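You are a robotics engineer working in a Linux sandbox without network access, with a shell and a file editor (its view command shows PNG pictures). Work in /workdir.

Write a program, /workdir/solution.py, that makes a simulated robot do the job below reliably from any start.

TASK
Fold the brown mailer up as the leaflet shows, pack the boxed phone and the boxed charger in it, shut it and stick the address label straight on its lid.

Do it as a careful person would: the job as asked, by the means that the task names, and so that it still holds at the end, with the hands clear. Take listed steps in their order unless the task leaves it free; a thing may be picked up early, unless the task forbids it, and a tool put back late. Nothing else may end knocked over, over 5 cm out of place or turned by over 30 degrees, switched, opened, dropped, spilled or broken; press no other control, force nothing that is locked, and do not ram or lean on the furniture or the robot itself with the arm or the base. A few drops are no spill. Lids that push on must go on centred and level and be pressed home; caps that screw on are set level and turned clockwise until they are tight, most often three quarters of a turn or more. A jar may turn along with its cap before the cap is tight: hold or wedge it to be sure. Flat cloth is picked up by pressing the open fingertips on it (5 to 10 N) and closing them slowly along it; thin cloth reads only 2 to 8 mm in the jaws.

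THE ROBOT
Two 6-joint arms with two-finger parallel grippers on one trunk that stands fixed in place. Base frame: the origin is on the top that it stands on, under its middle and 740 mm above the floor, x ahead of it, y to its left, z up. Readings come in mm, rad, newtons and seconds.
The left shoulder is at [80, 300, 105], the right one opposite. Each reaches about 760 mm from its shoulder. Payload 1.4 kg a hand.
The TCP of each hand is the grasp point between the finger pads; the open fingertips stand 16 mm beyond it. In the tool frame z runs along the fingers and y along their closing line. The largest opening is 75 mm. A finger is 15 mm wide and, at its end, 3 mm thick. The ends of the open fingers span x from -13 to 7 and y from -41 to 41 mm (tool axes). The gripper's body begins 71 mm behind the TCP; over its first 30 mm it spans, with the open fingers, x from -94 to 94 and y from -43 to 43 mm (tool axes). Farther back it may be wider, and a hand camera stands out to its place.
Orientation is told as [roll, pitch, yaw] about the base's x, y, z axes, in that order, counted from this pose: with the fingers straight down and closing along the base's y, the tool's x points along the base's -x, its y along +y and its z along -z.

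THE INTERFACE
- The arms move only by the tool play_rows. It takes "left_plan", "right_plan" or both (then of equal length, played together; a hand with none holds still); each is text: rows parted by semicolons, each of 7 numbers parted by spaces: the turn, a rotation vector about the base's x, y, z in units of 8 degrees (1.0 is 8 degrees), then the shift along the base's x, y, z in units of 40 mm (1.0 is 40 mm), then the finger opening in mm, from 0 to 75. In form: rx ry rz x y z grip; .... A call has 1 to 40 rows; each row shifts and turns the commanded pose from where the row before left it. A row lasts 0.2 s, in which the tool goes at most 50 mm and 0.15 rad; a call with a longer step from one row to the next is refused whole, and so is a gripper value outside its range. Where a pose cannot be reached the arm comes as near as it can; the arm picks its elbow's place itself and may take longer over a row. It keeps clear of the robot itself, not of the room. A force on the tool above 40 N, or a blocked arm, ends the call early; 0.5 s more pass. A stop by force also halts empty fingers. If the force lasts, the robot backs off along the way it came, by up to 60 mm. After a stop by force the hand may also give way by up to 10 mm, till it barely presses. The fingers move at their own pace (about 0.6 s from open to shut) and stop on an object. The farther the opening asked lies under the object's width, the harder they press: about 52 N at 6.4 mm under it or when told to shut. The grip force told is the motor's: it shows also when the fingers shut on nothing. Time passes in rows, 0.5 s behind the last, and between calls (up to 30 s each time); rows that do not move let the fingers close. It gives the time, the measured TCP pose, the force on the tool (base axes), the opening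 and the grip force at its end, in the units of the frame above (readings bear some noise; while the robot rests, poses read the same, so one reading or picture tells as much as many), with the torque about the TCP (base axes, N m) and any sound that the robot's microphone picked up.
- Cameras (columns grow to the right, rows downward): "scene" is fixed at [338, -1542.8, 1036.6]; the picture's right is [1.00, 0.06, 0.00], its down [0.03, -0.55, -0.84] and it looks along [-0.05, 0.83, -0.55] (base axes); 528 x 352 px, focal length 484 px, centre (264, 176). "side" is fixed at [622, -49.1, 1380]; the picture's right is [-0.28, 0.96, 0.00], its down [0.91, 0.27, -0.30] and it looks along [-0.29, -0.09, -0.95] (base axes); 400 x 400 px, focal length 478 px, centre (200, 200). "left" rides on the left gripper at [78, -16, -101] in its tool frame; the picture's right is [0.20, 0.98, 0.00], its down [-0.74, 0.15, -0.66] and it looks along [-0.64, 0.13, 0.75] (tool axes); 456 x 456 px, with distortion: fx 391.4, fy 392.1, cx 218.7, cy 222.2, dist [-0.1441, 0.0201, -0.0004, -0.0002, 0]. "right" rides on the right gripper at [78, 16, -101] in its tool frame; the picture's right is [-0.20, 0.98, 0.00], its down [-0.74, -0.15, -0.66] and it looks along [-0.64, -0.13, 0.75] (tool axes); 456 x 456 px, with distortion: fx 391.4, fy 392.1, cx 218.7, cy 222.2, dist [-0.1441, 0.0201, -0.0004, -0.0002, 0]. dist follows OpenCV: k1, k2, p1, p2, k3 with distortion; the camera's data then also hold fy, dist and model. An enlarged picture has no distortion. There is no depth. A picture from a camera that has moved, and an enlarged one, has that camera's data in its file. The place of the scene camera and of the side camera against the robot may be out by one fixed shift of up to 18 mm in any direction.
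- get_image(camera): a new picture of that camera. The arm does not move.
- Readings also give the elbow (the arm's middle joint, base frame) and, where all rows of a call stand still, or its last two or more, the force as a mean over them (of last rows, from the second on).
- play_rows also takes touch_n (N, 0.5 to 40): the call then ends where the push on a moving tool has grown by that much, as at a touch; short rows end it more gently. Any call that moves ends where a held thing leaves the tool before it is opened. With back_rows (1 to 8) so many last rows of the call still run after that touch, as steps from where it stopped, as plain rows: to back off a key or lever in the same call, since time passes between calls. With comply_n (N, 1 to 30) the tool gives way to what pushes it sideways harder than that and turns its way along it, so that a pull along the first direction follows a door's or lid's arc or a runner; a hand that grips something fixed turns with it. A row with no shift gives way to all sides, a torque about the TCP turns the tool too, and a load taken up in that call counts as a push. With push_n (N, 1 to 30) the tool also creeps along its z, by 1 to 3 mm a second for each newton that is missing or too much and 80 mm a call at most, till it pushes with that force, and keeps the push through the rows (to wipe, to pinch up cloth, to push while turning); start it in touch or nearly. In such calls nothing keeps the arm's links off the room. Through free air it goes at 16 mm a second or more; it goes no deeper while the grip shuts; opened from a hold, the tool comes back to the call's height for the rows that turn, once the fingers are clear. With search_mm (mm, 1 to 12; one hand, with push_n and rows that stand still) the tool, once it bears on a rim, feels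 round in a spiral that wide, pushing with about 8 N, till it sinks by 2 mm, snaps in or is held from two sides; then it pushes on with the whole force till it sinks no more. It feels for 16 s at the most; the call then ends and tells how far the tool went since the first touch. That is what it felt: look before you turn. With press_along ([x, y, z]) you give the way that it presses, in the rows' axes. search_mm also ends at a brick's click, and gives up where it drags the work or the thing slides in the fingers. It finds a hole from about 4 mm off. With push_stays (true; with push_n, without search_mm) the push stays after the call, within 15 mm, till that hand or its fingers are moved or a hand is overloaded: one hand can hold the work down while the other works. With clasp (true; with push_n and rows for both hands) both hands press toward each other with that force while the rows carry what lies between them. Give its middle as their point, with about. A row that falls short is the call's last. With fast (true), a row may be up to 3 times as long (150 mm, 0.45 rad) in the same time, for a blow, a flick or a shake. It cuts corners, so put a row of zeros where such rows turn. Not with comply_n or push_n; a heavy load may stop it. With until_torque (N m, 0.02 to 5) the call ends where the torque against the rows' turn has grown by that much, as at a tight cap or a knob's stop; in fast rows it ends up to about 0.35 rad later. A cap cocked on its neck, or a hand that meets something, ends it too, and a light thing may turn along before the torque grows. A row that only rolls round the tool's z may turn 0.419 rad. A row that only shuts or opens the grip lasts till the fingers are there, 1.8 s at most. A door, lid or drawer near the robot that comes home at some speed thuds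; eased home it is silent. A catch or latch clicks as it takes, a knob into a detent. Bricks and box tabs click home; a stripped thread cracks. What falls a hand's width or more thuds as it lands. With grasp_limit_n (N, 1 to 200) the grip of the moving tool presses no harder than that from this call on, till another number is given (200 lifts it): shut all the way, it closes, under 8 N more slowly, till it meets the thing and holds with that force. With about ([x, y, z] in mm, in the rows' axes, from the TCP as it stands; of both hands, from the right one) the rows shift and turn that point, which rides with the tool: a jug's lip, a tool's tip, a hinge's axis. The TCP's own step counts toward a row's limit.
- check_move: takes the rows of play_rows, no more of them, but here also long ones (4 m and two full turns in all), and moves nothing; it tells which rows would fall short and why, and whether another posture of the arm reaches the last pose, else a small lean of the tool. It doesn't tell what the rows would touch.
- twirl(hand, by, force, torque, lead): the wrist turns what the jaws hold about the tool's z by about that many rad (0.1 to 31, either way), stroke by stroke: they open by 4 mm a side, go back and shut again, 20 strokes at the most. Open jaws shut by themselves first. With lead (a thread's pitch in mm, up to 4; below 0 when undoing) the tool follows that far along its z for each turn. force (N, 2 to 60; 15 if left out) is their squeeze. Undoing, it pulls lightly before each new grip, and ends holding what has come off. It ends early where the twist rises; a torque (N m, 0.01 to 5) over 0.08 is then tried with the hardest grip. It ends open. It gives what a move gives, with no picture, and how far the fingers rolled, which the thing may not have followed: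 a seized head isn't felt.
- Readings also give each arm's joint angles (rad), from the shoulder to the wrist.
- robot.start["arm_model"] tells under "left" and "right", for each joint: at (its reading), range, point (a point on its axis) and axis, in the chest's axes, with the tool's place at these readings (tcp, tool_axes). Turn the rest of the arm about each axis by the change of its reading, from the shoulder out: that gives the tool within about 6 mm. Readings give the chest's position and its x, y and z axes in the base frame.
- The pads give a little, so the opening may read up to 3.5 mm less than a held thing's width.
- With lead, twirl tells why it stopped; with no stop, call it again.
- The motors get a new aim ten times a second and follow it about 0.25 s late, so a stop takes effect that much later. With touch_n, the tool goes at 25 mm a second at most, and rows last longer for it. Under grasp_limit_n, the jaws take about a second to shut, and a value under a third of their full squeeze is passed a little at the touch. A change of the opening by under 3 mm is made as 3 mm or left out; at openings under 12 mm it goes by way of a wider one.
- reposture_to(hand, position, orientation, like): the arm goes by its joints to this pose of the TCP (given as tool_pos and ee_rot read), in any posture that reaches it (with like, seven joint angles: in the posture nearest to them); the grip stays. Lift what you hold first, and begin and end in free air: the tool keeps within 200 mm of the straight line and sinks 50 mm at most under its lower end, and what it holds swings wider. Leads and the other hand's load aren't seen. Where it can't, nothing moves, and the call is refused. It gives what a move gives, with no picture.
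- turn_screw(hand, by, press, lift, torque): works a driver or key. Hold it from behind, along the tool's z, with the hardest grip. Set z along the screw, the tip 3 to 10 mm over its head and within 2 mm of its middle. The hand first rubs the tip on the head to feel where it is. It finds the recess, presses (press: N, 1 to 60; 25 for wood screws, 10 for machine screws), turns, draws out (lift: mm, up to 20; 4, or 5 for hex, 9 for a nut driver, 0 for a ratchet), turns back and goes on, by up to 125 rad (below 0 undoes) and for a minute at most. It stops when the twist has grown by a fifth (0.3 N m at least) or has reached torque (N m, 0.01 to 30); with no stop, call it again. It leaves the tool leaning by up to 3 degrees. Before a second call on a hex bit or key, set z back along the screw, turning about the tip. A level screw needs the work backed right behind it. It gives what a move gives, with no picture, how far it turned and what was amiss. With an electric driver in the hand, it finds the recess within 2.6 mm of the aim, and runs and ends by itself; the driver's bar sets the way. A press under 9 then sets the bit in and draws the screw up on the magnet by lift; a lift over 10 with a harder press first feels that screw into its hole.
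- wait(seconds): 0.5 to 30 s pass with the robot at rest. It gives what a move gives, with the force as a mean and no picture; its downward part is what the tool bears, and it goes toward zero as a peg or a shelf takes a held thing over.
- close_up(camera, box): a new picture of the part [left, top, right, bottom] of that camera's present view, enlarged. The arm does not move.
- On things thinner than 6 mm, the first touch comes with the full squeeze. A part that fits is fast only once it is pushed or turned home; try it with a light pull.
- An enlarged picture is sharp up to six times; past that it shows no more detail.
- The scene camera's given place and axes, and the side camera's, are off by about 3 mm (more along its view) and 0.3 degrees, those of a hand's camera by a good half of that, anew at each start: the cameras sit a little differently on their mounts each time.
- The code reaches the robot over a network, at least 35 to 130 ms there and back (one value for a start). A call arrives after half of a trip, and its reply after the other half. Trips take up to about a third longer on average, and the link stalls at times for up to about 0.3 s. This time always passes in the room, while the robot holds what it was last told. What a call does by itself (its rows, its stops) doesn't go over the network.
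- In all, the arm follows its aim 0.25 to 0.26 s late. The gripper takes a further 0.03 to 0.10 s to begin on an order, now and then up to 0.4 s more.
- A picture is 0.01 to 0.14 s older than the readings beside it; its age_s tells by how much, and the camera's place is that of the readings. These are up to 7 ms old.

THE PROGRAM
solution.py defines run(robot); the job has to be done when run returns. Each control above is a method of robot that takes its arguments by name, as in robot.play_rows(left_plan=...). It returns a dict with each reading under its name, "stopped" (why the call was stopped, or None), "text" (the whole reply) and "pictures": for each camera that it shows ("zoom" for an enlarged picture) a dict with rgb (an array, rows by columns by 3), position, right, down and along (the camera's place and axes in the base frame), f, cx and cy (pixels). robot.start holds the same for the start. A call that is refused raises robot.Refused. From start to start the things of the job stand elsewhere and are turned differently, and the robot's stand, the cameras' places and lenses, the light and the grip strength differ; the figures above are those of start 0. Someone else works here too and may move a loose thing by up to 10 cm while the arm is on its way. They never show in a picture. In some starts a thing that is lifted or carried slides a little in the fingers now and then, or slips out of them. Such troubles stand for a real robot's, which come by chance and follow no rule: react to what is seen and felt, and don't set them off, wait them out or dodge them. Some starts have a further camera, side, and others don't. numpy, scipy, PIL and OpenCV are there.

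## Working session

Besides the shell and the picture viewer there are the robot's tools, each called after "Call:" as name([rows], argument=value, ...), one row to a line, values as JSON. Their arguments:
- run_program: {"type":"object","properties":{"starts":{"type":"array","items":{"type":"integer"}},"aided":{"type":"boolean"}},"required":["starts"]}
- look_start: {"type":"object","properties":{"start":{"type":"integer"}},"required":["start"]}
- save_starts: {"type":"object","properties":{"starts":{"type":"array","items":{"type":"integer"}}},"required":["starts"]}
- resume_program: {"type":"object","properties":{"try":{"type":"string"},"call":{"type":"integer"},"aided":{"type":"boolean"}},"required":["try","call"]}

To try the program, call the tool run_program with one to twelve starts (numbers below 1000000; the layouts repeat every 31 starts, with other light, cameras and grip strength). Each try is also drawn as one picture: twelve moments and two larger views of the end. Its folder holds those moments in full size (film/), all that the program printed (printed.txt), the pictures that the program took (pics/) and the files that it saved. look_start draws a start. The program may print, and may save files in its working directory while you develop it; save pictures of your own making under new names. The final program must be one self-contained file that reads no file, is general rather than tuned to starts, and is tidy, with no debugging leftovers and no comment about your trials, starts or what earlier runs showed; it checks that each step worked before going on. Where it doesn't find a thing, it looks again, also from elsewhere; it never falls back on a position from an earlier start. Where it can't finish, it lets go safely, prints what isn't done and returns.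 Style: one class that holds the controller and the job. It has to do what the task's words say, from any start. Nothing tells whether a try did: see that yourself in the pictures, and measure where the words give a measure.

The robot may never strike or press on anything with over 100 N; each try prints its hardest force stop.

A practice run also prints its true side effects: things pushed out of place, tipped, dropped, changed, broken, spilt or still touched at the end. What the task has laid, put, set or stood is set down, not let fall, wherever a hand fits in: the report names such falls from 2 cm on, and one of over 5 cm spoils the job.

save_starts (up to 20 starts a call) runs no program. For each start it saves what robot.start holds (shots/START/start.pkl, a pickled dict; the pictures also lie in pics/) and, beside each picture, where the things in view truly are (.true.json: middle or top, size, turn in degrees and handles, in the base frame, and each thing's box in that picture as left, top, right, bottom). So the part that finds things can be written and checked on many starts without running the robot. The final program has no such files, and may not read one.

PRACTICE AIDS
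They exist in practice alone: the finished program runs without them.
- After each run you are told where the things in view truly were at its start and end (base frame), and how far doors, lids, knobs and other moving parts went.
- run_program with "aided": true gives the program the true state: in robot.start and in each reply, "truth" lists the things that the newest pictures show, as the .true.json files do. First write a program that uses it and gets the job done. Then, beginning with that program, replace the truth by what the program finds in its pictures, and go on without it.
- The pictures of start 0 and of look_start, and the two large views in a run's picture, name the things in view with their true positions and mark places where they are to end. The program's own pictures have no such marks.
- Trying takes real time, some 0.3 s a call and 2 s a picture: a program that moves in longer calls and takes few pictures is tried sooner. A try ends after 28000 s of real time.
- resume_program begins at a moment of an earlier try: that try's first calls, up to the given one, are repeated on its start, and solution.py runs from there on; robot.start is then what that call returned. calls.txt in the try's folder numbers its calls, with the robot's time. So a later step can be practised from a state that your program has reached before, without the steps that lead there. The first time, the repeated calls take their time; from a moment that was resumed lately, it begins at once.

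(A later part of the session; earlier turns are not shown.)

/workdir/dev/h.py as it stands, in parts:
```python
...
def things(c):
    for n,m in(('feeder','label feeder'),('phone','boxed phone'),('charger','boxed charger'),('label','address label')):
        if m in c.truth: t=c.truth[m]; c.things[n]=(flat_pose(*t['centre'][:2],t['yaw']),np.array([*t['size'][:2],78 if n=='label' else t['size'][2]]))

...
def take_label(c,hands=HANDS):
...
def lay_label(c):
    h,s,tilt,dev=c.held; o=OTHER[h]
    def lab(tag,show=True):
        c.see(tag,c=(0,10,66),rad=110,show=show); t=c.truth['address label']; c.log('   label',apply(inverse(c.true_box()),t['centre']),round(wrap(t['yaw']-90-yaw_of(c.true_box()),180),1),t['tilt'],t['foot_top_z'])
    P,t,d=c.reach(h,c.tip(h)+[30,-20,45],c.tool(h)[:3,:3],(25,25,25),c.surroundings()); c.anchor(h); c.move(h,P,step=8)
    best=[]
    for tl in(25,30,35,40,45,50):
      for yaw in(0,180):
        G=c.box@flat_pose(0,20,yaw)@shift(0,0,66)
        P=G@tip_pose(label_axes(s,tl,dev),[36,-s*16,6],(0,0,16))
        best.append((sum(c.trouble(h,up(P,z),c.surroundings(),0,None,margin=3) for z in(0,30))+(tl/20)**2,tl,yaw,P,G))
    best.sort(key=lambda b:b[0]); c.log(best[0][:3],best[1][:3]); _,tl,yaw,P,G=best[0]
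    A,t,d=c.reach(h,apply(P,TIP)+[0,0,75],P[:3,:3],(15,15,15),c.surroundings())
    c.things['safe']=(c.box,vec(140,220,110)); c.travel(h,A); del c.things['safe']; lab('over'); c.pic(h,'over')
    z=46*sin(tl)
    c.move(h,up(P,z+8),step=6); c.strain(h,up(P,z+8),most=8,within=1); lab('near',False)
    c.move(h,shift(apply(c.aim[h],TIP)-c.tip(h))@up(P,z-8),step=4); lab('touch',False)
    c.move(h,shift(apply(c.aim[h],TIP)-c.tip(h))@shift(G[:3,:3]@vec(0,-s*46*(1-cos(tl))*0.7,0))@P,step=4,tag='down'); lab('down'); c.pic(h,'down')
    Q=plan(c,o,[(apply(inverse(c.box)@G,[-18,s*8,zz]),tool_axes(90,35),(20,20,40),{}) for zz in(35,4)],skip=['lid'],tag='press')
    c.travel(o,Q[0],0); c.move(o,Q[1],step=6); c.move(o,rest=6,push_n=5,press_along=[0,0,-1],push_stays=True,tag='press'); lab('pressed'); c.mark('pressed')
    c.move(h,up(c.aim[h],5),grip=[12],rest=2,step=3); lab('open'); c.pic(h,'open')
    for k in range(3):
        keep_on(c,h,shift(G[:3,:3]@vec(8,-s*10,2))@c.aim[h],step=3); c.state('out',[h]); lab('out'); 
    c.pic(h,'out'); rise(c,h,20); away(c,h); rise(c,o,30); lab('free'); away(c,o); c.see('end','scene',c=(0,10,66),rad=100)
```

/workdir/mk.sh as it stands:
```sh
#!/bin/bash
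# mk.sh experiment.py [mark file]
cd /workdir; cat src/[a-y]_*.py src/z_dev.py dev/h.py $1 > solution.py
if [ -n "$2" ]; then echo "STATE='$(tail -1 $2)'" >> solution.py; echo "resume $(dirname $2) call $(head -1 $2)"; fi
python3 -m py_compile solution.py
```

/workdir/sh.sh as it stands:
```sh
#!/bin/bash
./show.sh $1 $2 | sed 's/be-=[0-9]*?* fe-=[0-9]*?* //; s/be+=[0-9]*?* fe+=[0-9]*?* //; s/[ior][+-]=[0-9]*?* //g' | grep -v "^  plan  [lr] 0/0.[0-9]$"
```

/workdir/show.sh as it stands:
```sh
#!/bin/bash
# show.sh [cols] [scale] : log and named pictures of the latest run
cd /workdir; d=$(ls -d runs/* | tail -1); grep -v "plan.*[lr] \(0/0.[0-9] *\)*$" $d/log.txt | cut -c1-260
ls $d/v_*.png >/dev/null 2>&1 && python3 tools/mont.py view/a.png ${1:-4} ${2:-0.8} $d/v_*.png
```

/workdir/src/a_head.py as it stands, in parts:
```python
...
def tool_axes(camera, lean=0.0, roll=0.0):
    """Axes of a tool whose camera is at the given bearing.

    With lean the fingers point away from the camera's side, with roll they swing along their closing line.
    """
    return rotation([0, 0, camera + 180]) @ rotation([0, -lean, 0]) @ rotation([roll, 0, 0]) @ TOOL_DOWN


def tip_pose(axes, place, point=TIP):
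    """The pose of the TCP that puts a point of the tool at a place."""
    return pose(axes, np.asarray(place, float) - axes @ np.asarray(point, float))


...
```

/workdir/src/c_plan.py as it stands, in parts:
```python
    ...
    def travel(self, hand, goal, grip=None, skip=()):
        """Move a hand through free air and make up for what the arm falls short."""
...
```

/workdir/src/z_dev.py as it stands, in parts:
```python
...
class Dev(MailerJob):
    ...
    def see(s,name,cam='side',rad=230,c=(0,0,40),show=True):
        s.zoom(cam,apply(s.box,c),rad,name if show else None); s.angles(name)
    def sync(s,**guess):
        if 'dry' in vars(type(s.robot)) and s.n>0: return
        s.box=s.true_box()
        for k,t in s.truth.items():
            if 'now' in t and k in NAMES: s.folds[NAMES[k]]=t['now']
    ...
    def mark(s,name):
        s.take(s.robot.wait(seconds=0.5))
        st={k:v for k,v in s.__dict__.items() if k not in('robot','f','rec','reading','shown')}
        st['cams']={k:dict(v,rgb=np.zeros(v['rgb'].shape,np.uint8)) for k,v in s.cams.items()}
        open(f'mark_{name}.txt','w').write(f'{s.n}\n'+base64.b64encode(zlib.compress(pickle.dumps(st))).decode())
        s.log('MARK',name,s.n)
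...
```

Call:
resume_program(try="runs/057_start13", call=489, aided=true)

```text
start 13: the program ran to its end; ended at 872 s after 37 calls; force stops 0; side effects: post label is still touched; picture: runs/058_start13/film.png
truly, at the start (base frame, mm): brown mailer middle [262.0, 17.0, 2.0], turned 92.0 degrees; boxed phone middle [286.0, -343.0, 9.0], turned -174.0 degrees; brown mailer inside top [258.0, 16.0, 3.0], turned 92.0 degrees; boxed charger middle [173.0, -410.0, 10.0], turned 87.0 degrees; address label middle [367.0, 341.0, 75.0], turned 83.0 degrees; label feeder middle [330.0, 346.0, 38.0], turned 83.0 degrees; brown mailer right front ear middle [354.0, 155.0, 2.0], turned to -0.0 degrees (shut 90.0, open 0.0); brown mailer right inner wall middle [254.0, 226.0, 2.0], turned to 0.0 degrees (shut 90.0, open 0.0); brown mailer left inner wall middle [270.0, -193.0, 2.0], turned to 0.0 degrees (shut 90.0, open 0.0); brown mailer right wall top middle [255.0, 191.0, 2.0], turned to 0.0 degrees (shut 90.0, open 0.0); brown mailer left front ear middle [364.0, -115.0, 2.0], turned to -0.0 degrees (shut 90.0, open 0.0); brown mailer left wall top middle [268.0, -158.0, 2.0], turned to 0.0 degrees (shut 90.0, open 0.0); brown mailer right outer wall middle [257.0, 156.0, 2.0], turned to 0.0 degrees (shut 90.0, open 0.0); brown mailer left outer wall middle [267.0, -123.0, 2.0], turned to 0.0 degrees (shut 90.0, open 0.0); brown mailer front wall middle [360.0, 20.0, 2.0], turned to 0.0 degrees (shut 90.0, open 0.0); brown mailer right back ear middle [160.0, 148.0, 2.0], turned to 0.0 degrees (shut 90.0, open 0.0)
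truly, at the end (base frame, mm): brown mailer middle [255.0, -9.0, 2.0], turned -134.0 degrees; address label middle [322.0, 322.0, 130.0], turned -1.0 degrees; label feeder middle [330.0, 346.0, 38.0], turned 83.0 degrees; brown mailer left wall top middle [328.0, 66.0, 65.0], turned to 81.8 degrees (shut 90.0, open 0.0); brown mailer left outer wall middle [330.0, 68.0, 33.0], turned to 89.6 degrees (shut 90.0, open 0.0); brown mailer left inner wall middle [326.0, 63.0, 34.0], turned to 97.5 degrees (shut 90.0, open 0.0); brown mailer left lid wing middle [320.0, 58.0, 39.0], turned to 98.1 degrees (shut 90.0, open 0.0); brown mailer right wall top middle [182.0, -85.0, 65.0], turned to 80.6 degrees (shut 90.0, open 0.0); brown mailer back wall middle [302.0, -55.0, 33.0], turned to 91.0 degrees (shut 90.0, open 0.0); brown mailer right outer wall middle [179.0, -87.0, 33.0], turned to 89.6 degrees (shut 90.0, open 0.0); brown mailer right lid wing middle [187.0, -79.0, 39.0], turned to 89.1 degrees (shut 90.0, open 0.0); brown mailer right inner wall middle [184.0, -82.0, 35.0], turned to 98.7 degrees (shut 90.0, open 0.0); brown mailer front wall middle [207.0, 37.0, 33.0], turned to 89.4 degrees (shut 90.0, open 0.0); brown mailer tuck flap middle [209.0, 35.0, 32.0], turned to 88.6 degrees (shut 90.0, open 0.0); brown mailer lid middle [255.0, -10.0, 62.0], turned to 91.0 degrees (shut 90.0, open 0.0); blue cloth middle [-56.0, 359.0, 20.0], its own corners [[-74.0, 471.0, 1.0], [-44.0, 367.0, 1.0], [-3.0, 294.0, 7.0], [-119.0, 379.0, 2.0]], 21% lying open
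truly, parts that move: brown mailer right front ear turns from 90 (shut) to 0 (open) degrees: -0 at the start, -0 to -0 on the way, -0 at the end; brown mailer right inner wall turns from 90 (shut) to 0 (open) degrees: 0 at the start, 0 to 98.7 on the way, 98.7 at the end; brown mailer left inner wall turns from 90 (shut) to 0 (open) degrees: 0 at the start, 0 to 97.5 on the way, 97.5 at the end; brown mailer right wall top turns from 90 (shut) to 0 (open) degrees: 0 at the start, 0 to 80.6 on the way, 80.6 at the end; brown mailer left front ear turns from 90 (shut) to 0 (open) degrees: -0 at the start, -0 to -0 on the way, -0 at the end; brown mailer left wall top turns from 90 (shut) to 0 (open) degrees: 0 at the start, 0 to 81.8 on the way, 81.8 at the end; brown mailer right outer wall turns from 90 (shut) to 0 (open) degrees: 0 at the start, 0 to 89.6 on the way, 89.6 at the end; brown mailer left outer wall turns from 90 (shut) to 0 (open) degrees: 0 at the start, 0 to 89.6 on the way, 89.6 at the end
```

```bash
cd /workdir && ./sh.sh 5 0.8 | grep -v "T#"
```

```text
(np.float64(2400.855451944707), 25, 0) (np.float64(2464.5355239525793), 50, 180)
   >> left hand out of reach, approached as far as the arm can: row 40 (row 40: joint 4, 6 at its end (1 is at the shoulder); short by 12.0 mm and 0.122 rad)
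   !! limit -2.4 left [ 25.  20. 115.  90.  15. 118.]
   label [-18.4  -2.5 157. ] 13.0 22 [136.0, 179.0]
   >> left hand out of reach, approached as far as the arm can: row 2 (row 2: joint 4, 6 at its end (1 is at the shoulder); short by 6.0 mm and 0.052 rad)
   !! limit -30.6 left [ 30.  17. 115.  77.  29. 149.]
   >> left hand out of reach, approached as far as the arm can: row 1 (row 1: joint 4, 6 at its end (1 is at the shoulder); short by 4.0 mm and 0.035 rad)
   !! limit -30.6 left [ 30.  17. 115.  77.  29. 149.]
   label [-17.7  -3.2 149. ] 12.0 22 [129.0, 170.0]
   >> left hand out of reach, approached as far as the arm can: row 2 (row 2: joint 4, 6 at its end (1 is at the shoulder); short by 4.0 mm and 0.035 rad)
   !! limit -30.6 left [ 30.  18. 116.  73.  29. 149.]
   label [-17.   -2.5 145. ] 11.0 22 [125.0, 166.0]
   >> left hand out of reach, approached as far as the arm can: row 2 (row 2: joint 4, 6 at its end (1 is at the shoulder); short by 3.0 mm and 0.035 rad)
   !! limit -29.6 left [ 29.  20. 117.  72.  29. 148.]
#499 844s down l tip[ 26.3 -16.9 138.2] lag[0. 0. 0.] rl0 F[1.4 2.  0.9] w0.0 g55.9
   label [-16.3  -1.8 141. ] 11.0 23 [120.0, 161.0]
#505 852s press r tip[-17.6  25.7  68.5] lag[-0.4  2.3  1.5] rl1 F[-0.4  2.1  5.5] w0.0 g43.1
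   label [-16.4  -6.1 138. ] 20.0 43 [106.0, 170.0]
MARK pressed 507
   !! limit -0.5 left [ 23.  21. 112.  88.  19. 117.]
   label [-17.8  -7.5 135. ] 19.0 39 [104.0, 165.0]
   >> left hand out of reach, approached as far as the arm can: row 3 (row 3: joint 4, 6 at its end (1 is at the shoulder); short by 4.0 mm and 0.017 rad)
   !! limit -5.0 left [ 21.  21. 112.  93.  21. 112.]
#511 855s out l tip[ 28.7 -19.2 141.3] lag[0. 0. 0.] rl0 F[-2.6 -2.2 -0.1] w12.0 g0.1
   label [-16.4  -8.9 137. ] 19.0 37 [108.0, 167.0]
   >> left hand out of reach, approached as far as the arm can: row 3 (row 3: joint 4, 6 at its end (1 is at the shoulder); short by 5.0 mm and 0.0 rad)
   !! limit -3.8 left [ 20.  20. 113.  92.  21. 112.]
#513 857s out l tip[ 31.1 -21.3 141.4] lag[0. 0. 0.] rl0 F[-0.9 -0.3 -0.6] w12.0 g0.1
   label [-13.6 -10.4 138. ] 16.0 32 [111.0, 164.0]
   >> left hand out of reach, approached as far as the arm can: row 3 (row 3: joint 4, 6 at its end (1 is at the shoulder); short by 5.0 mm and 0.0 rad)
   !! limit -4.7 left [ 20.  20. 114.  93.  21. 111.]
#515 858s out l tip[ 32.9 -23.5 141.3] lag[0. 0. 0.] rl0 F[-0.2  0.4 -0.9] w12.0 g0.0
   label [-12.2 -11.8 139. ] 14.0 27 [115.0, 162.0]
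   >> left hand out of reach, approached as far as the arm can: row 2 (row 2: joint 4, 6 at its end (1 is at the shoulder); short by 10.0 mm and 0.035 rad)
   !! limit -4.5 left [ 22.  17. 112.  92.  20. 116.]
   label [ 183.1 -287.5  130. ] -47.0 90 [78.0, 183.0]
MARK laid 526
```

View /workdir/view/a.png

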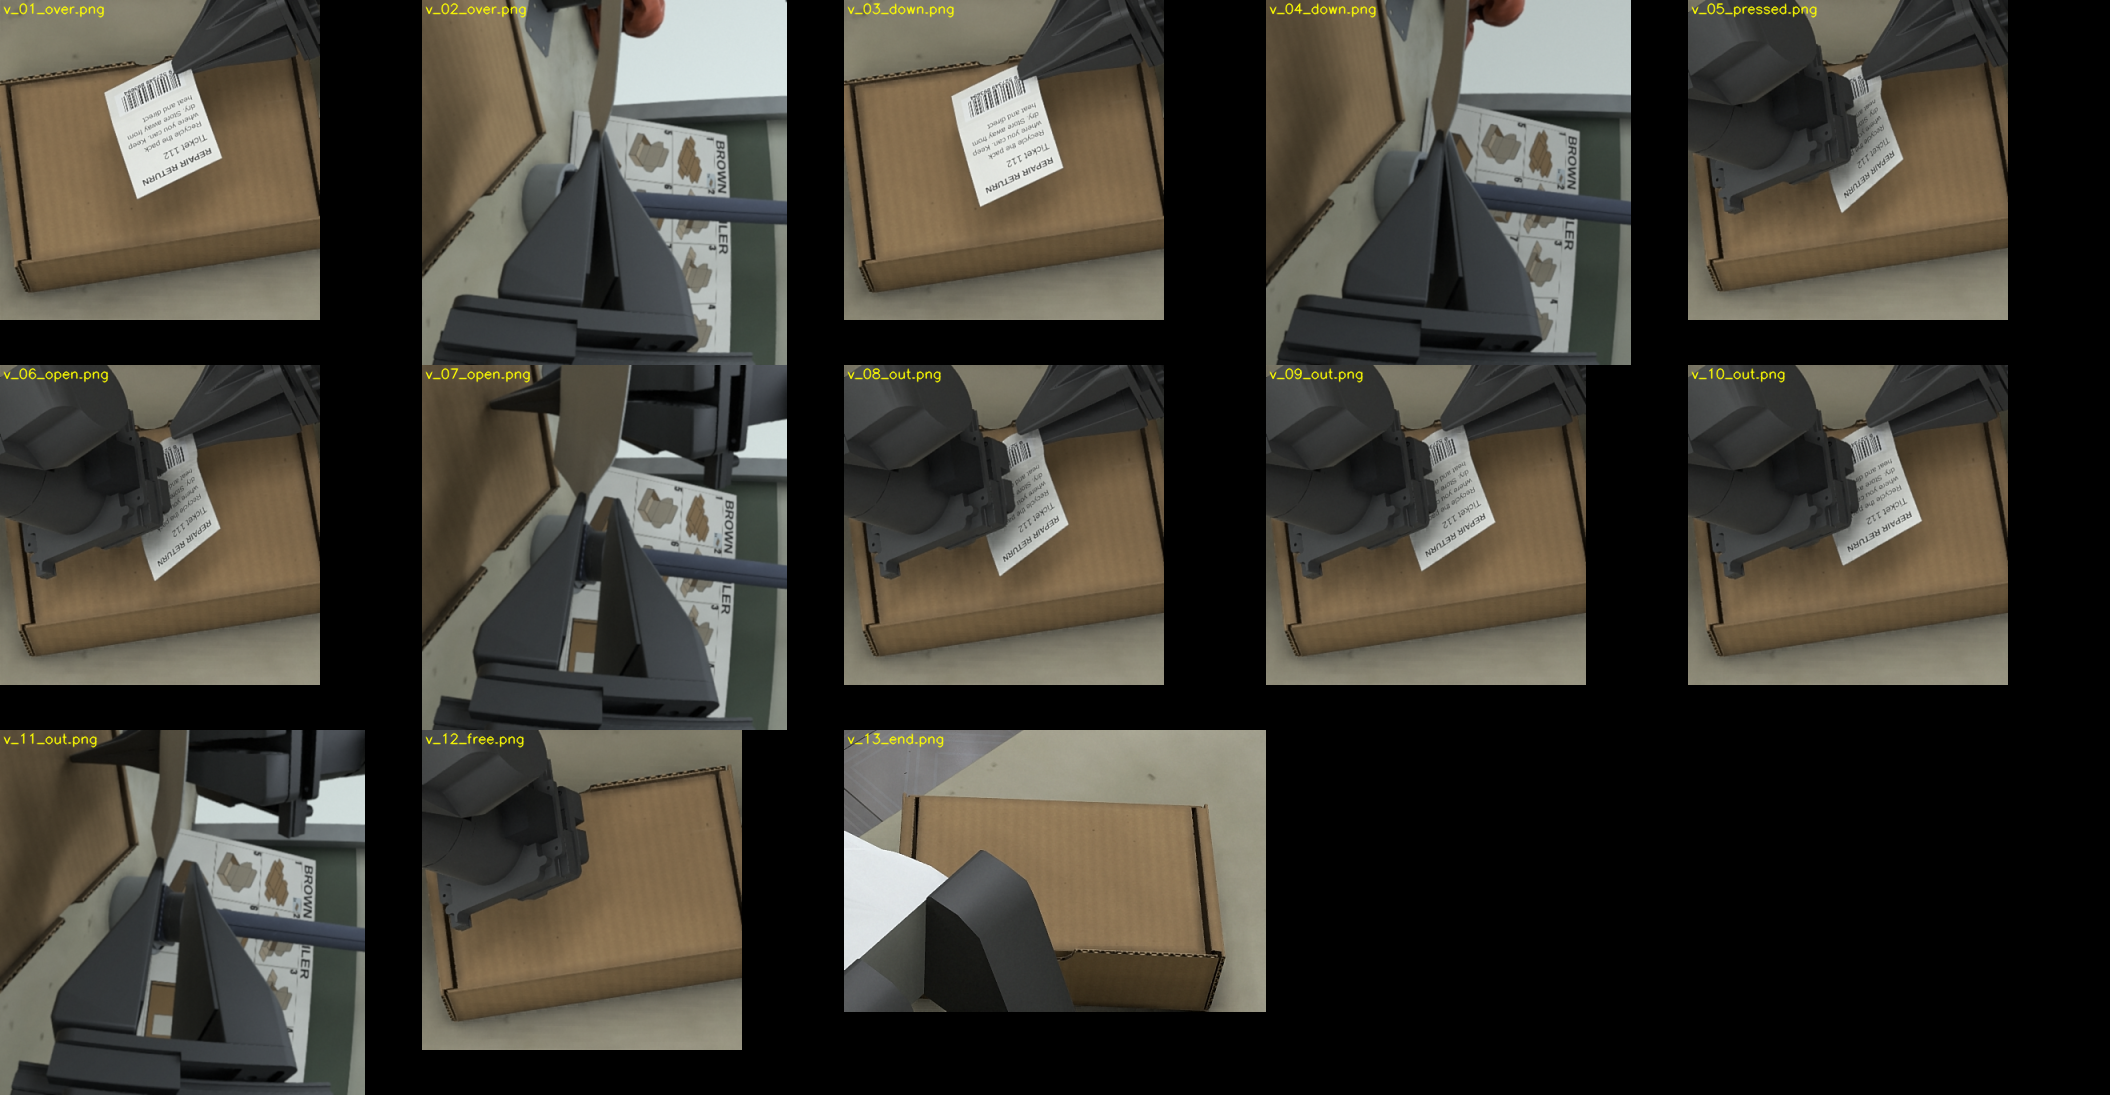

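```bash
cd /workdir && cat > dev/x8.py <<'EOF'
def exp(c):
    c.see('s',show=False); c.sync(); c.things.pop('phone',None); c.travel('left',tip_pose(tool_axes(180,20),[200,480,200])); take_label(c,['right']); c.mark('label'); c.shown=0
    import os,glob; [os.remove(f) for f in glob.glob('v_*')]
    lay_label(c); c.mark('laid')
EOF
sed -i "s/P,t,d=c.reach(h,c.tip(h)+\[30,-20,45\]/P,t,d=c.reach(h,c.tip(h)+[-20,-60,20]/; s/tool_axes(90,35),(20,20,40),{}) for zz/tool_axes(90 if o=='right' else -40,30),(25,25,60),{}) for zz/" dev/h.py
./mk.sh dev/x8.py runs/056_start13/mark_clear.txt
```

```text
resume runs/056_start13 call 470
```

Call:
resume_program(try="runs/056_start13", call=470, aided=true)

```text
start 13: the program ran to its end; ended at 880 s after 60 calls; force stops 0; side effects: none; picture: runs/059_start13/film.png
truly, at the start (base frame, mm): brown mailer middle [262.0, 17.0, 2.0], turned 92.0 degrees; boxed phone middle [286.0, -343.0, 9.0], turned -174.0 degrees; brown mailer inside top [258.0, 16.0, 3.0], turned 92.0 degrees; boxed charger middle [173.0, -410.0, 10.0], turned 87.0 degrees; address label middle [367.0, 341.0, 75.0], turned 83.0 degrees; label feeder middle [330.0, 346.0, 38.0], turned 83.0 degrees; brown mailer right front ear middle [354.0, 155.0, 2.0], turned to -0.0 degrees (shut 90.0, open 0.0); brown mailer right inner wall middle [254.0, 226.0, 2.0], turned to 0.0 degrees (shut 90.0, open 0.0); brown mailer left inner wall middle [270.0, -193.0, 2.0], turned to 0.0 degrees (shut 90.0, open 0.0); brown mailer right wall top middle [255.0, 191.0, 2.0], turned to 0.0 degrees (shut 90.0, open 0.0); brown mailer left front ear middle [364.0, -115.0, 2.0], turned to -0.0 degrees (shut 90.0, open 0.0); brown mailer left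 wall top middle [268.0, -158.0, 2.0], turned to 0.0 degrees (shut 90.0, open 0.0); brown mailer right outer wall middle [257.0, 156.0, 2.0], turned to 0.0 degrees (shut 90.0, open 0.0); brown mailer left outer wall middle [267.0, -123.0, 2.0], turned to 0.0 degrees (shut 90.0, open 0.0); brown mailer front wall middle [360.0, 20.0, 2.0], turned to 0.0 degrees (shut 90.0, open 0.0); brown mailer right back ear middle [160.0, 148.0, 2.0], turned to 0.0 degrees (shut 90.0, open 0.0)
truly, at the end (base frame, mm): brown mailer middle [253.0, -13.0, 2.0], turned -134.0 degrees; address label middle [231.0, -36.0, 64.0], turned 44.0 degrees; label feeder middle [330.0, 346.0, 38.0], turned 83.0 degrees; brown mailer left wall top middle [327.0, 62.0, 65.0], turned to 81.8 degrees (shut 90.0, open 0.0); brown mailer left outer wall middle [329.0, 65.0, 33.0], turned to 89.6 degrees (shut 90.0, open 0.0); brown mailer right wall top middle [180.0, -89.0, 65.0], turned to 80.6 degrees (shut 90.0, open 0.0); brown mailer left inner wall middle [324.0, 59.0, 34.0], turned to 97.5 degrees (shut 90.0, open 0.0); brown mailer left lid wing middle [319.0, 54.0, 39.0], turned to 98.1 degrees (shut 90.0, open 0.0); brown mailer back wall middle [301.0, -59.0, 33.0], turned to 90.6 degrees (shut 90.0, open 0.0); brown mailer right outer wall middle [178.0, -91.0, 33.0], turned to 89.6 degrees (shut 90.0, open 0.0); brown mailer right lid wing middle [186.0, -83.0, 39.0], turned to 89.1 degrees (shut 90.0, open 0.0); brown mailer right inner wall middle [183.0, -86.0, 35.0], turned to 98.7 degrees (shut 90.0, open 0.0); brown mailer lid middle [254.0, -14.0, 62.0], turned to 91.4 degrees (shut 90.0, open 0.0); brown mailer front wall middle [205.0, 33.0, 33.0], turned to 89.4 degrees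 (shut 90.0, open 0.0); brown mailer tuck flap middle [208.0, 31.0, 32.0], turned to 88.1 degrees (shut 90.0, open 0.0); blue cloth middle [-56.0, 359.0, 20.0], its own corners [[-74.0, 471.0, 1.0], [-44.0, 367.0, 1.0], [-3.0, 294.0, 7.0], [-119.0, 379.0, 2.0]], 21% lying open
truly, parts that move: brown mailer right front ear turns from 90 (shut) to 0 (open) degrees: -0 at the start, -0 to -0 on the way, -0 at the end; brown mailer right inner wall turns from 90 (shut) to 0 (open) degrees: 0 at the start, 0 to 98.7 on the way, 98.7 at the end; brown mailer left inner wall turns from 90 (shut) to 0 (open) degrees: 0 at the start, 0 to 97.5 on the way, 97.5 at the end; brown mailer right wall top turns from 90 (shut) to 0 (open) degrees: 0 at the start, 0 to 80.6 on the way, 80.6 at the end; brown mailer left front ear turns from 90 (shut) to 0 (open) degrees: -0 at the start, -0 to -0 on the way, -0 at the end; brown mailer left wall top turns from 90 (shut) to 0 (open) degrees: 0 at the start, 0 to 81.8 on the way, 81.8 at the end; brown mailer right outer wall turns from 90 (shut) to 0 (open) degrees: 0 at the start, 0 to 89.6 on the way, 89.6 at the end; brown mailer left outer wall turns from 90 (shut) to 0 (open) degrees: 0 at the start, 0 to 89.6 on the way, 89.6 at the end
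```

```bash
cd /workdir && ./sh.sh 5 0.8 | grep -v "T#" | cut -c1-170
```

```text
  opt 1.5625 0.0 right 1 25 0
  opt 4.722376889570173 2.9098768895701728 right 1 25 10
  opt 5.439767924792957 2.939767924792957 right 1 30 10
  opt 14.817707772060437 8.567707772060437 right 1 40 30
#478 829s at r tip[ 123.4 -343.    73.4] lag[1.2 1.  3.9] rl1 F[-1.   5.8 -1.6] w30.0 g0.0
#481 830s pinch r tip[ 122.7 -343.2   74.2] lag[2.  1.2 3.1] rl0 F[-0.8 -0.6 -0.5] w0.0 g56.0
#483 832s peel r tip[ 120.9 -346.8   90.7] lag[-0.2  1.8 -1.4] rl1 F[-0.9  6.8 -0.5] w0.0 g56.3
{'name': 'address label', 'centre': [367.0, 342.0, 90.0], 'size': [60.0, 90.0, 0.0], 'yaw': 82.0, 'tilt': 25, 'foot_top_z': [75.0, 104.0], 'at': 831.7}
#485 833s peel r tip[ 120.8 -347.2  102.9] lag[-0.2  2.2  1.4] rl1 F[-0.7  2.3 -1.7] w0.0 g56.0
{'name': 'address label', 'centre': [368.0, 340.0, 97.0], 'size': [60.0, 90.0, 0.0], 'yaw': 81.0, 'tilt': 30, 'foot_top_z': [78.0, 116.0], 'at': 833.2}
   >> right hand out of reach, approached as far as the arm can: row 6 (row 6: the arm is stretched; short by 5.0 mm and 0.0 rad)
   !! limit -7.1 right [50. 75. 14. 30. 60. 75.]
#487 835s peel r tip[ 112.5 -351.5  122.5] lag[0. 0. 0.] rl0 F[-0.6  2.1  0.2] w0.0 g55.7
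{'name': 'address label', 'centre': [376.0, 337.0, 100.0], 'size': [60.0, 90.0, 0.0], 'yaw': 82.0, 'tilt': 32, 'foot_top_z': [80.0, 120.0], 'at': 835.0}
   >> right hand out of reach, approached as far as the arm can: row 2 (row 2: the arm is stretched; short by 5.0 mm and 0.0 rad)
   !! limit -22.5 right [48. 72. 14. 33. 59. 74.]
#489 836s peel r tip[ 111.1 -350.5  126.2] lag[0. 0. 0.] rl0 F[-0.5  1.1  1.3] w0.0 g56.2
{'name': 'address label', 'centre': [379.0, 339.0, 122.0], 'size': [60.0, 90.0, 0.0], 'yaw': 81.0, 'tilt': 29, 'foot_top_z': [103.0, 141.0], 'at': 836.0}
{'name': 'address label', 'centre': [379.0, 339.0, 122.0], 'size': [60.0, 90.0, 0.0], 'yaw': 81.0, 'tilt': 29, 'foot_top_z': [103.0, 141.0], 'at': 836.0} {'name': 'label 
MARK label 493
   !! limit -0.5 right [50. 66. 31. 20. 60. 75.]
(np.float64(12.890566462588986), 50, 180) (np.float64(109.43968809600813), 45, 180)
   label [  1.2  27.6 129. ] -3.0 57 [101.0, 157.0]
   label [ 0.4 25.5 97. ] -3.0 54 [71.0, 124.0]
   label [ 1.8 21.2 86. ] -3.0 47 [62.0, 110.0]
#505 851s down r tip[-39.9  48.7  72. ] lag[ 1.4 -5.3  1.4] rl1 F[-0.3 -2.2  0.5] w0.0 g56.4
   label [ 2.6 28.9 72. ] -2.0 1 [63.0, 81.0]
#510 860s press l tip[17.8 12.8 68.9] lag[ 0.2 -0.8  1.1] rl1 F[ 0.3 -0.6  6.2] w0.0 g43.2
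   label [ 1.9 29.7 72. ] -2.0 2 [62.0, 81.0]
MARK pressed 512
   label [ 1.2 30.4 71. ] -2.0 2 [62.0, 80.0]
#516 864s out r tip[-47.7  55.9  79.4] lag[ 1.2 -2.6  1. ] rl1 F[ 1.1 -1.4  1.1] w12.0 g0.1
   label [-0.8 32.5 64. ] -2.0 2 [62.0, 66.0]
#518 866s out r tip[-54.6  67.   80.9] lag[ 0.1 -3.6  1.6] rl1 F[ 0.6 -0.9 -1.3] w12.0 g0.1
   label [-0.8 32.5 64. ] -2.0 2 [62.0, 66.0]
#520 867s out r tip[-62.6  76.7  82.2] lag[ 0.1 -3.4  2.2] rl1 F[-0.3 -1.8  1. ] w12.0 g0.1
   label [-0.8 32.5 64. ] -2.0 2 [62.0, 66.0]
   label [-0.8 32.5 64. ] -2.0 2 [62.0, 66.0]
MARK laid 530
```

View /workdir/view/a.png

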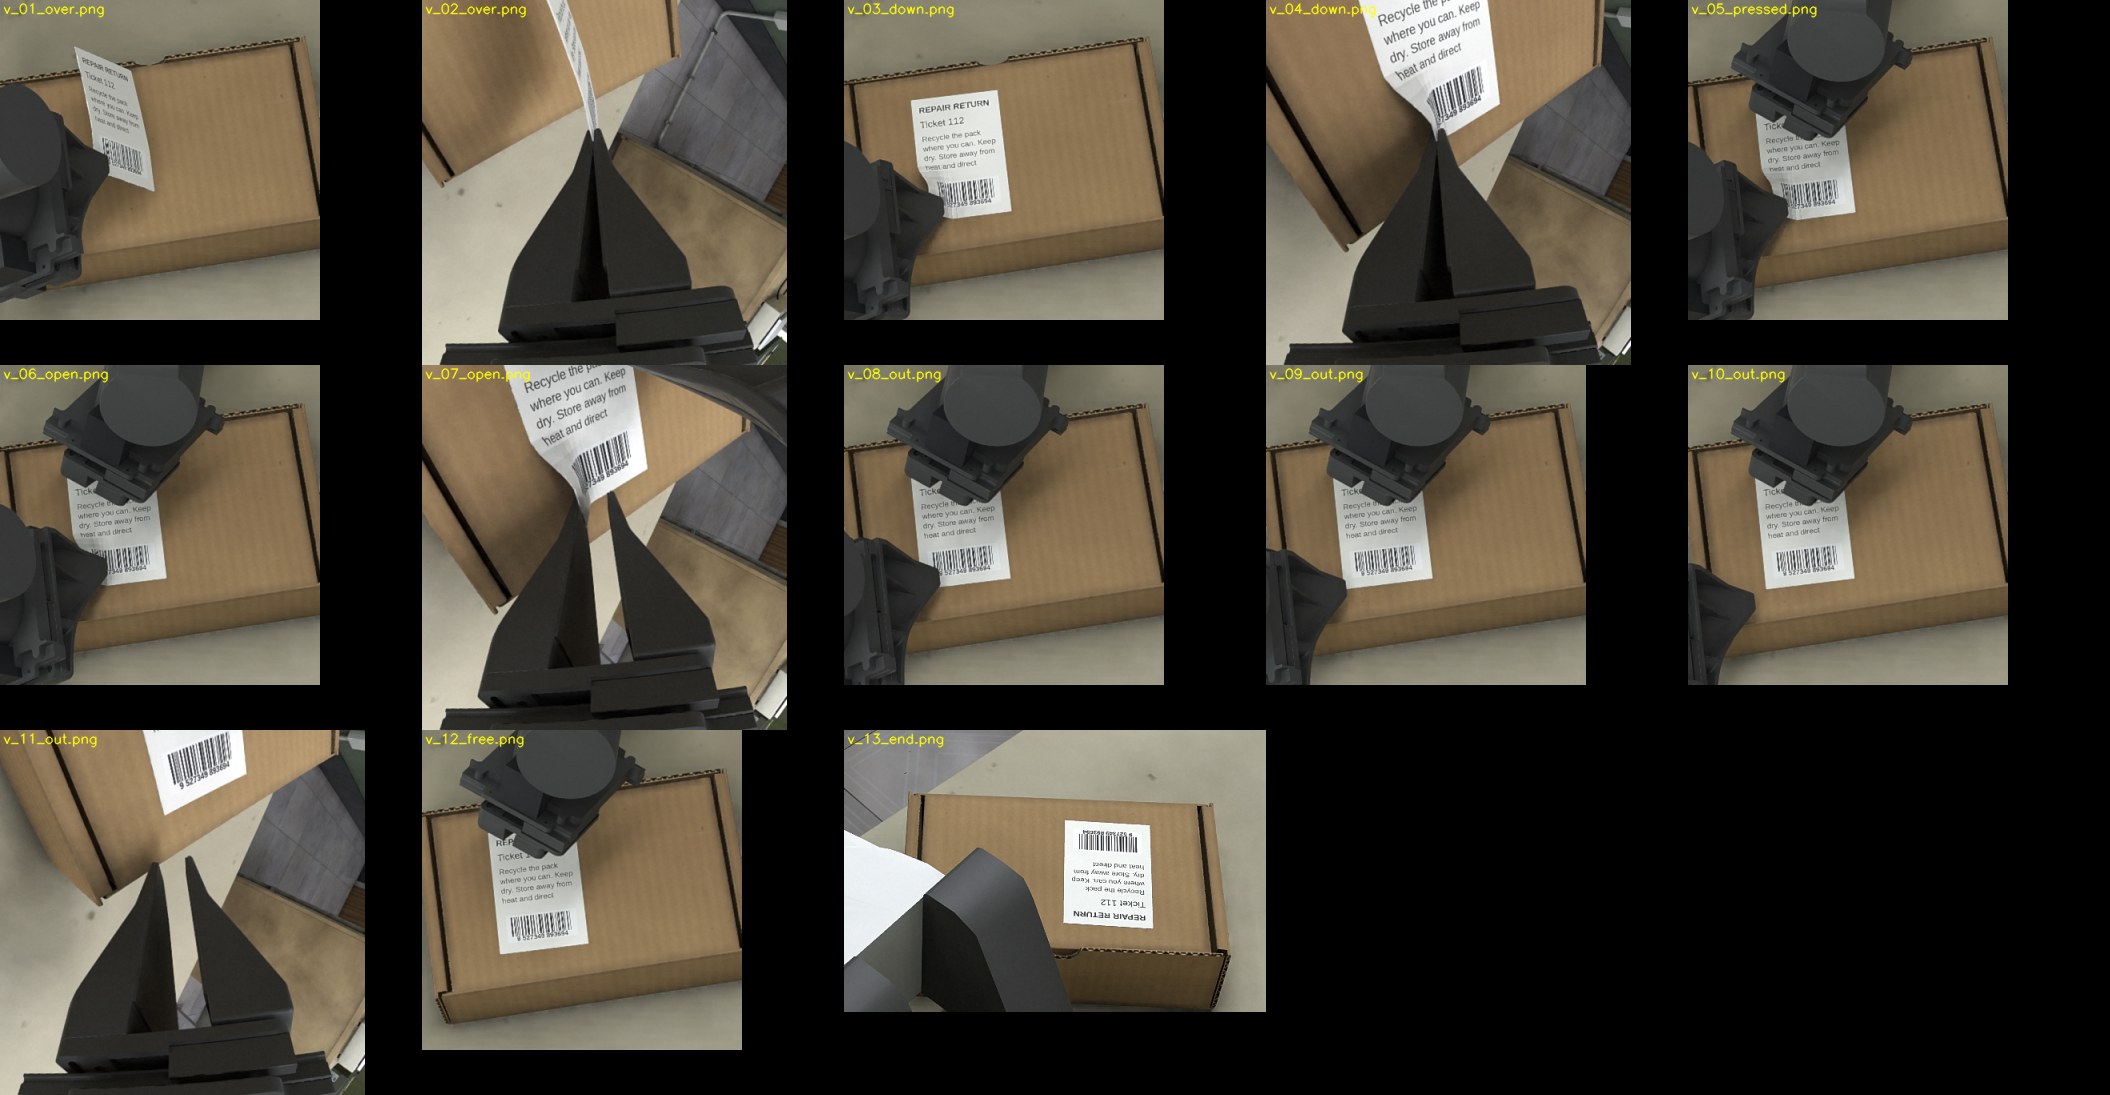

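```bash
cd /workdir && python3 -c "
import cv2
a=cv2.imread('runs/059_start13/film.png'); print(a.shape)
h=a.shape[0]
cv2.imwrite('view/a.png',a[int(h*0.55):])
"; cat runs/059_start13/printed.txt | tail -5; python3 - <<'EOF'
import json
d=json.load(open('/workdir/shots/13/pics/000_side.true.json')); print([k for k in d]); print([t['name'] for t in d['things']])
EOF
```

```text
(1000, 1280, 3)
['time_s', 'things']
['brown mailer', 'boxed phone', 'brown mailer inside', 'boxed charger', 'address label', 'label feeder', 'brown mailer right front ear', 'brown mailer right inner wall', 'brown mailer left inner wall', 'brown mailer right wall top', 'brown mailer left front ear', 'brown mailer left wall top', 'brown mailer right outer wall', 'brown mailer left outer wall', 'brown mailer front wall', 'brown mailer right back ear']
```

View /workdir/view/a.png

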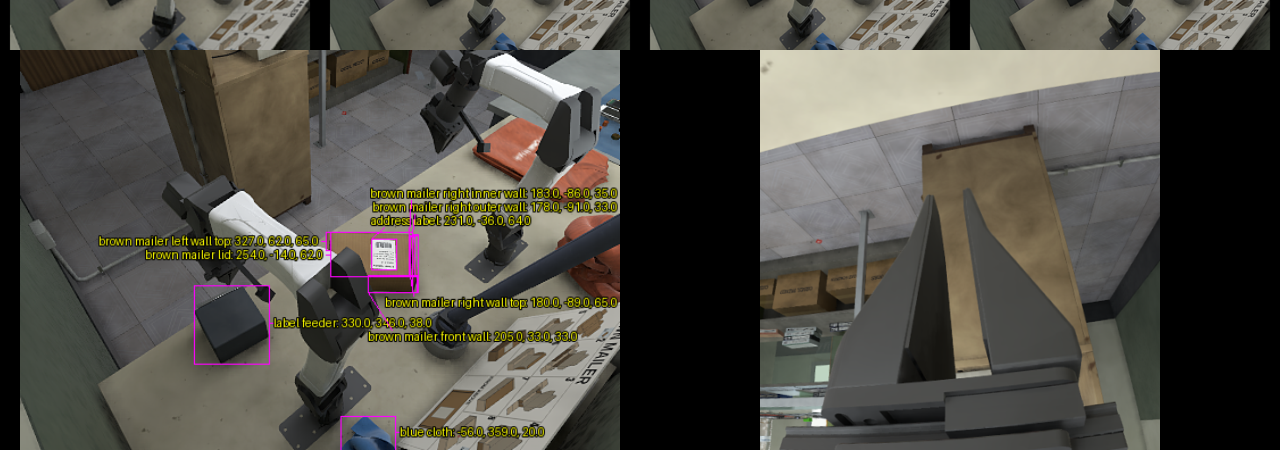

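```bash
cd /workdir && for r in 036 039 041 043 044 047 048; do echo "=== $r"; awk '/^def exp\(c\)/{p=1} p' runs/${r}_start13/solution.py | grep -v "^STATE" | cut -c1-330; done; cat runs/034_start13/log.txt | grep -v "plan" | cut -c1-200
```

```text
=== 036
def exp(c):
    h='right'; bear(c,h,-1,157); B=c.box[:3,:3]
    c.anchor(h); c.nudge(h,B@vec(-25,0,22),step=8); c.nudge(h,B@vec(-70,0,0),step=8); c.see('off',show=False); c.sync()
    H=tool_axes(90,0,60); g=(10,10,10); sk=['back','lid','flap',('wing',1),('wing',-1),('back ear',1),('back ear',-1)]
    W=plan(c,h,[(p,H,g,{}) for p in([-170,-30,80],[-130,-30,135],[-80,-30,155],[-25,-30,150])],skip=sk)
    c.move(h,*W,step=10,tag='lid'); c.see('lid'); c.take(c.robot.wait(seconds=3)); c.move(h,W[2],W[1],step=10); c.see('lid off',show=False)
    rise(c,'left',80); c.sync(); away(c,'left')
    carry2(c,'right',flat_pose(325,-70,155),60,1,28); c.see('S3',show=False); c.sync(); c.mark('S3')
    hold(c,'right',(-20,35),tool_axes(90,15,0),20,0)
    overfold(c,'left',1,-10,lambda a:tool_axes(90,0,-52),158)
    rise(c,'right',30); hold(c,'right',(20,45),tool_axes(90,15),22,0); c.see('held',show=False); c.sync(); c.mark('walls')
    ear(c,'left',-1,1); ear(c,'left',-1,-1); c.mark('ears')
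    side(c,'left',-1,X=-15,X2=15,lean=25)
=== 039
def exp(c):
    h='left'; s=-1; c.sync()
    sk=[(n,s) for n in('outer','rim','inner','front ear','back ear')]
    def at(Y,z,w): return c.reach(h,apply(c.box,[15,s*Y,z]),c.box[:3,:3]@side_axes(s,0,25),(0,12,0),c.surroundings(skip=sk),opening=w,margin=0)[0]
    def fine(tag): c.zoom('side',apply(c.box,(0,s*100,20)),90); c.log(tag,c.opening(h),[c.truth['left '+k]['now'] for k in('outer wall','wall top','inner wall')])
    c.move(h,at(105,85,30),grip=30); c.move(h,at(105,34,30),step=8)
    for g in(4,10):
        c.move(h,grip=0,rest=6,grasp_limit_n=g); fine('squeeze')
        for k in range(3): c.nudge(h,[0,0,-6],step=2,tag='down'); fine('down')
        c.move(h,grip=20); fine('open'); c.move(h,at(105,34,30),step=8)
    c.move(h,grip=30,grasp_limit_n=200); rise(c,h,70); c.nudge(h,c.box[:3,:3]@vec(0,-100,0)); c.see('off',rad=80,c=(0,s*100,20)); c.sync(); c.mark('side1')
=== 041
def exp(c):
    rise(c,'right',80); away(c,'right'); c.sync()
    carry2(c,'left',flat_pose(325,-10,205),-50,-1,28); c.see('S4',show=False); c.sync()
    hold(c,'left',(15,-40),tool_axes(-90,15),22,0); c.see('held',show=False); c.sync()
    ear(c,'right',1,1); ear(c,'right',1,-1); c.mark('ears2')
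    side(c,'right',1); rise(c,'left',80); c.mark('side2')
=== 043
def exp(c):
    h='right'; s=1; c.sync()
    def fine(tag): c.zoom('side',apply(c.box,(0,s*100,20)),90); c.log(tag,c.opening(h),[c.truth['right '+k]['now'] for k in('outer wall','wall top','inner wall')])
    P=c.box@tip_pose(side_axes(s,0,20),[5,s*102,72])
    c.move(h,up(P,15),grip=0); c.move(h,P,step=6,tag='over')
    for k in range(5):
        c.nudge(h,[0,0,-4],step=2,tag='press'); fine('p')
        if 'click' in c.reading['text']: break
    rise(c,h,40); fine('off'); c.sync(); c.mark('side2')
    away(c,'right'); away(c,'left'); c.see('done',rad=220,c=(-40,0,80)); c.see('done','scene',rad=220,c=(-40,0,80)); c.mark('box')
=== 044
def exp(c):
    h='right'; s=1; c.sync()
    sk=[(n,s) for n in('outer','rim','inner','front ear','back ear')]
    def at(Y,z,w): return c.reach(h,apply(c.box,[15,s*Y,z]),c.box[:3,:3]@side_axes(s,0,25),(0,12,0),c.surroundings(skip=sk),opening=w,margin=0)[0]
    def fine(tag): c.zoom('side',apply(c.box,(0,s*100,20)),90); c.log(tag,c.opening(h),[c.truth['right '+k]['now'] for k in('outer wall','wall top','inner wall')])
    c.move(h,at(105,85,30),grip=30); c.move(h,at(105,34,30),step=8)
    for g in(4,2,10):
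        c.move(h,grip=0,rest=6,grasp_limit_n=g,tag='sq'); fine('squeeze')
        hit=False
        for k in range(3): c.nudge(h,[0,0,-6],step=2,tag='down'); hit|='click' in c.reading['text']; fine('down')
        c.move(h,grip=20); fine('open'); c.move(h,at(105,34,30),step=8)
        if hit: break
    c.move(h,grip=30,grasp_limit_n=200); rise(c,h,70); c.sync(); c.mark('side2')
    away(c,'right'); away(c,'left'); c.see('done',rad=220,c=(-40,0,80)); c.mark('box')
=== 047
def exp(c):
    c.see('s',c=(-60,0,130),show=False); c.sync()
    carry2(c,'left',flat_pose(315,0,180),-50,-1,28); c.see('S5',show=False); c.sync()
    hold(c,'right',(25,65),tool_axes(90,15),20,0)
    flap(c,'left',-1,t=65)
    c.mark('flap'); wing(c,'left',-1); rise(c,'right',80); away(c,'right'); c.sync()
    hold(c,'left',(25,-65),tool_axes(-90,15),20,0)
    wing(c,'right',1,secs2=0); rise(c,'left',80); away(c,'left'); c.see('end',c=(-60,0,130)); c.sync(); c.mark('wings')
=== 048
def exp(c):
    c.sync(); things(c)
    carry2(c,'right',flat_pose(250,-10,137),40,1,20); c.see('S6',show=False); c.sync()
    pack(c,'phone',3); pack(c,'charger',21); away(c,'right'); c.see('packed',c=(-30,0,60)); c.mark('packed')
    shut(c,'left',-1); c.mark('shut')
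#4 10s drag l tip[29.9 -0.4  5.1] lag[10.  -1.7  1.9] rl2 F[-5.   1.3  8. ] w59.8
  T#6 drag [293.  15.   2.] 2 0 
#9 15s hold l tip[-40.7  55.4   4.7] lag[ 0.7 -0.4  2.3] rl0 F[-0.8  1.4 19.2] w0.0
#12 26s 145 r tip[ 43.1 -37.3  34.7] lag[-21.4  -7.7  -3.9] rl5 F[6.5 0.8 2.7] w0.0
  T#13 145 [288.  14.   2.] 0 0 front=127
   >> stopped in row 2 (right hand): the force on the tool passed its limit at 44 N (the readings are from after the stop); the commanded pose is now the measured one
#25 38s  est 23 r tip[71.8 -9.1  1.3] lag[-1.3  0.1 -5.5] rl1 F[ -1.4 -10.5  19.6] w0.0
  T#27 held [288.  13.   2.] 0 0 front=113 fe-=-1 fe+=-1
  T#31 off [281.  10.   2.] -4 0 front=79 fe-=-1 fe+=-1
  carry trouble [0, 0, 0]
  T#42 S2 [324. 101.   2.] 99 0 front=79 fe-=-1 fe+=-1
MARK S2 43
#47 78s hold l tip[28.8 11.   3.2] lag[-0.8 -1.   3.8] rl0 F[ 4.5  0.5 19.6] w0.0
#50 91s lid r tip[-71.3 -54.5 101.3] lag[ 1.3 -2.5  0.3] rl1 F[-2.4 -1.   0.4] w0.0
  T#51 lid [324. 101.   2.] 99 0 back=13 front=79 fe-=-1 lid=108 fe+=-1
#53 100s down r tip[-154.9  -80.2   -8.3] lag[-0.1 -1.8 -1.7] rl0 F[-0.9 -0.1  1.2] w0.0
  T#54 down [324. 101.   2.] 99 0 back=3 front=79 fe-=-1 lid=58 fe+=-1
#55 102s under r tip[-114.9  -81.4  -12. ] lag[ 4.9 -0.6  2. ] rl1 F[-5.7 -0.7  0.8] w0.0
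  T#56 under [324. 101.   2.] 99 0 back=3 front=79 fe-=-1 lid=58 fe+=-1
#57 107s 130 r tip[-41.5 -39.5  25.1] lag[17.   4.5 12.6] rl5 F[-13.1   0.9   1.5] w0.0
  T#58 130 [324. 103.   2.] 100 0 back=126 front=79 fe-=-1? lid=-30 fe+=-1
MARK 130 59
#60 109s bear r tip[-36.8 -38.8  19.3] lag[ -4.6  -0.7 -10.2] rl2 F[-14.7  -1.7  11. ] w0.0
  T#61 bear [324. 103.   2.] 100 0 back=137 front=79 be-=-4 fe-=-1? lid=-45 be+=-4 fe+=-1
#64 114s free r tip[-24.1 -34.6  22. ] lag[-17.3  -4.9 -12.9] rl5 F[-0.2  1.3  1.9] w0.0
  T#65 free [304. 144.   2.] 109 0 back=71 front=78 lid=-7 fe+=-1?
#66 116s  est 159 r tip[-22.8 -33.5  14.9] lag[-16.5  -6.1 -12.5] rl5 F[-0.2  0.   1.9] w0.0
  T#68 held [304. 145.   2.] 109 0 back=70 front=78 lid=-7 fe+=-1?
  T#71 off [304. 145.   2.] 109 0 back=64 front=78 lid=-7 fe+=-1
MARK back 72
```

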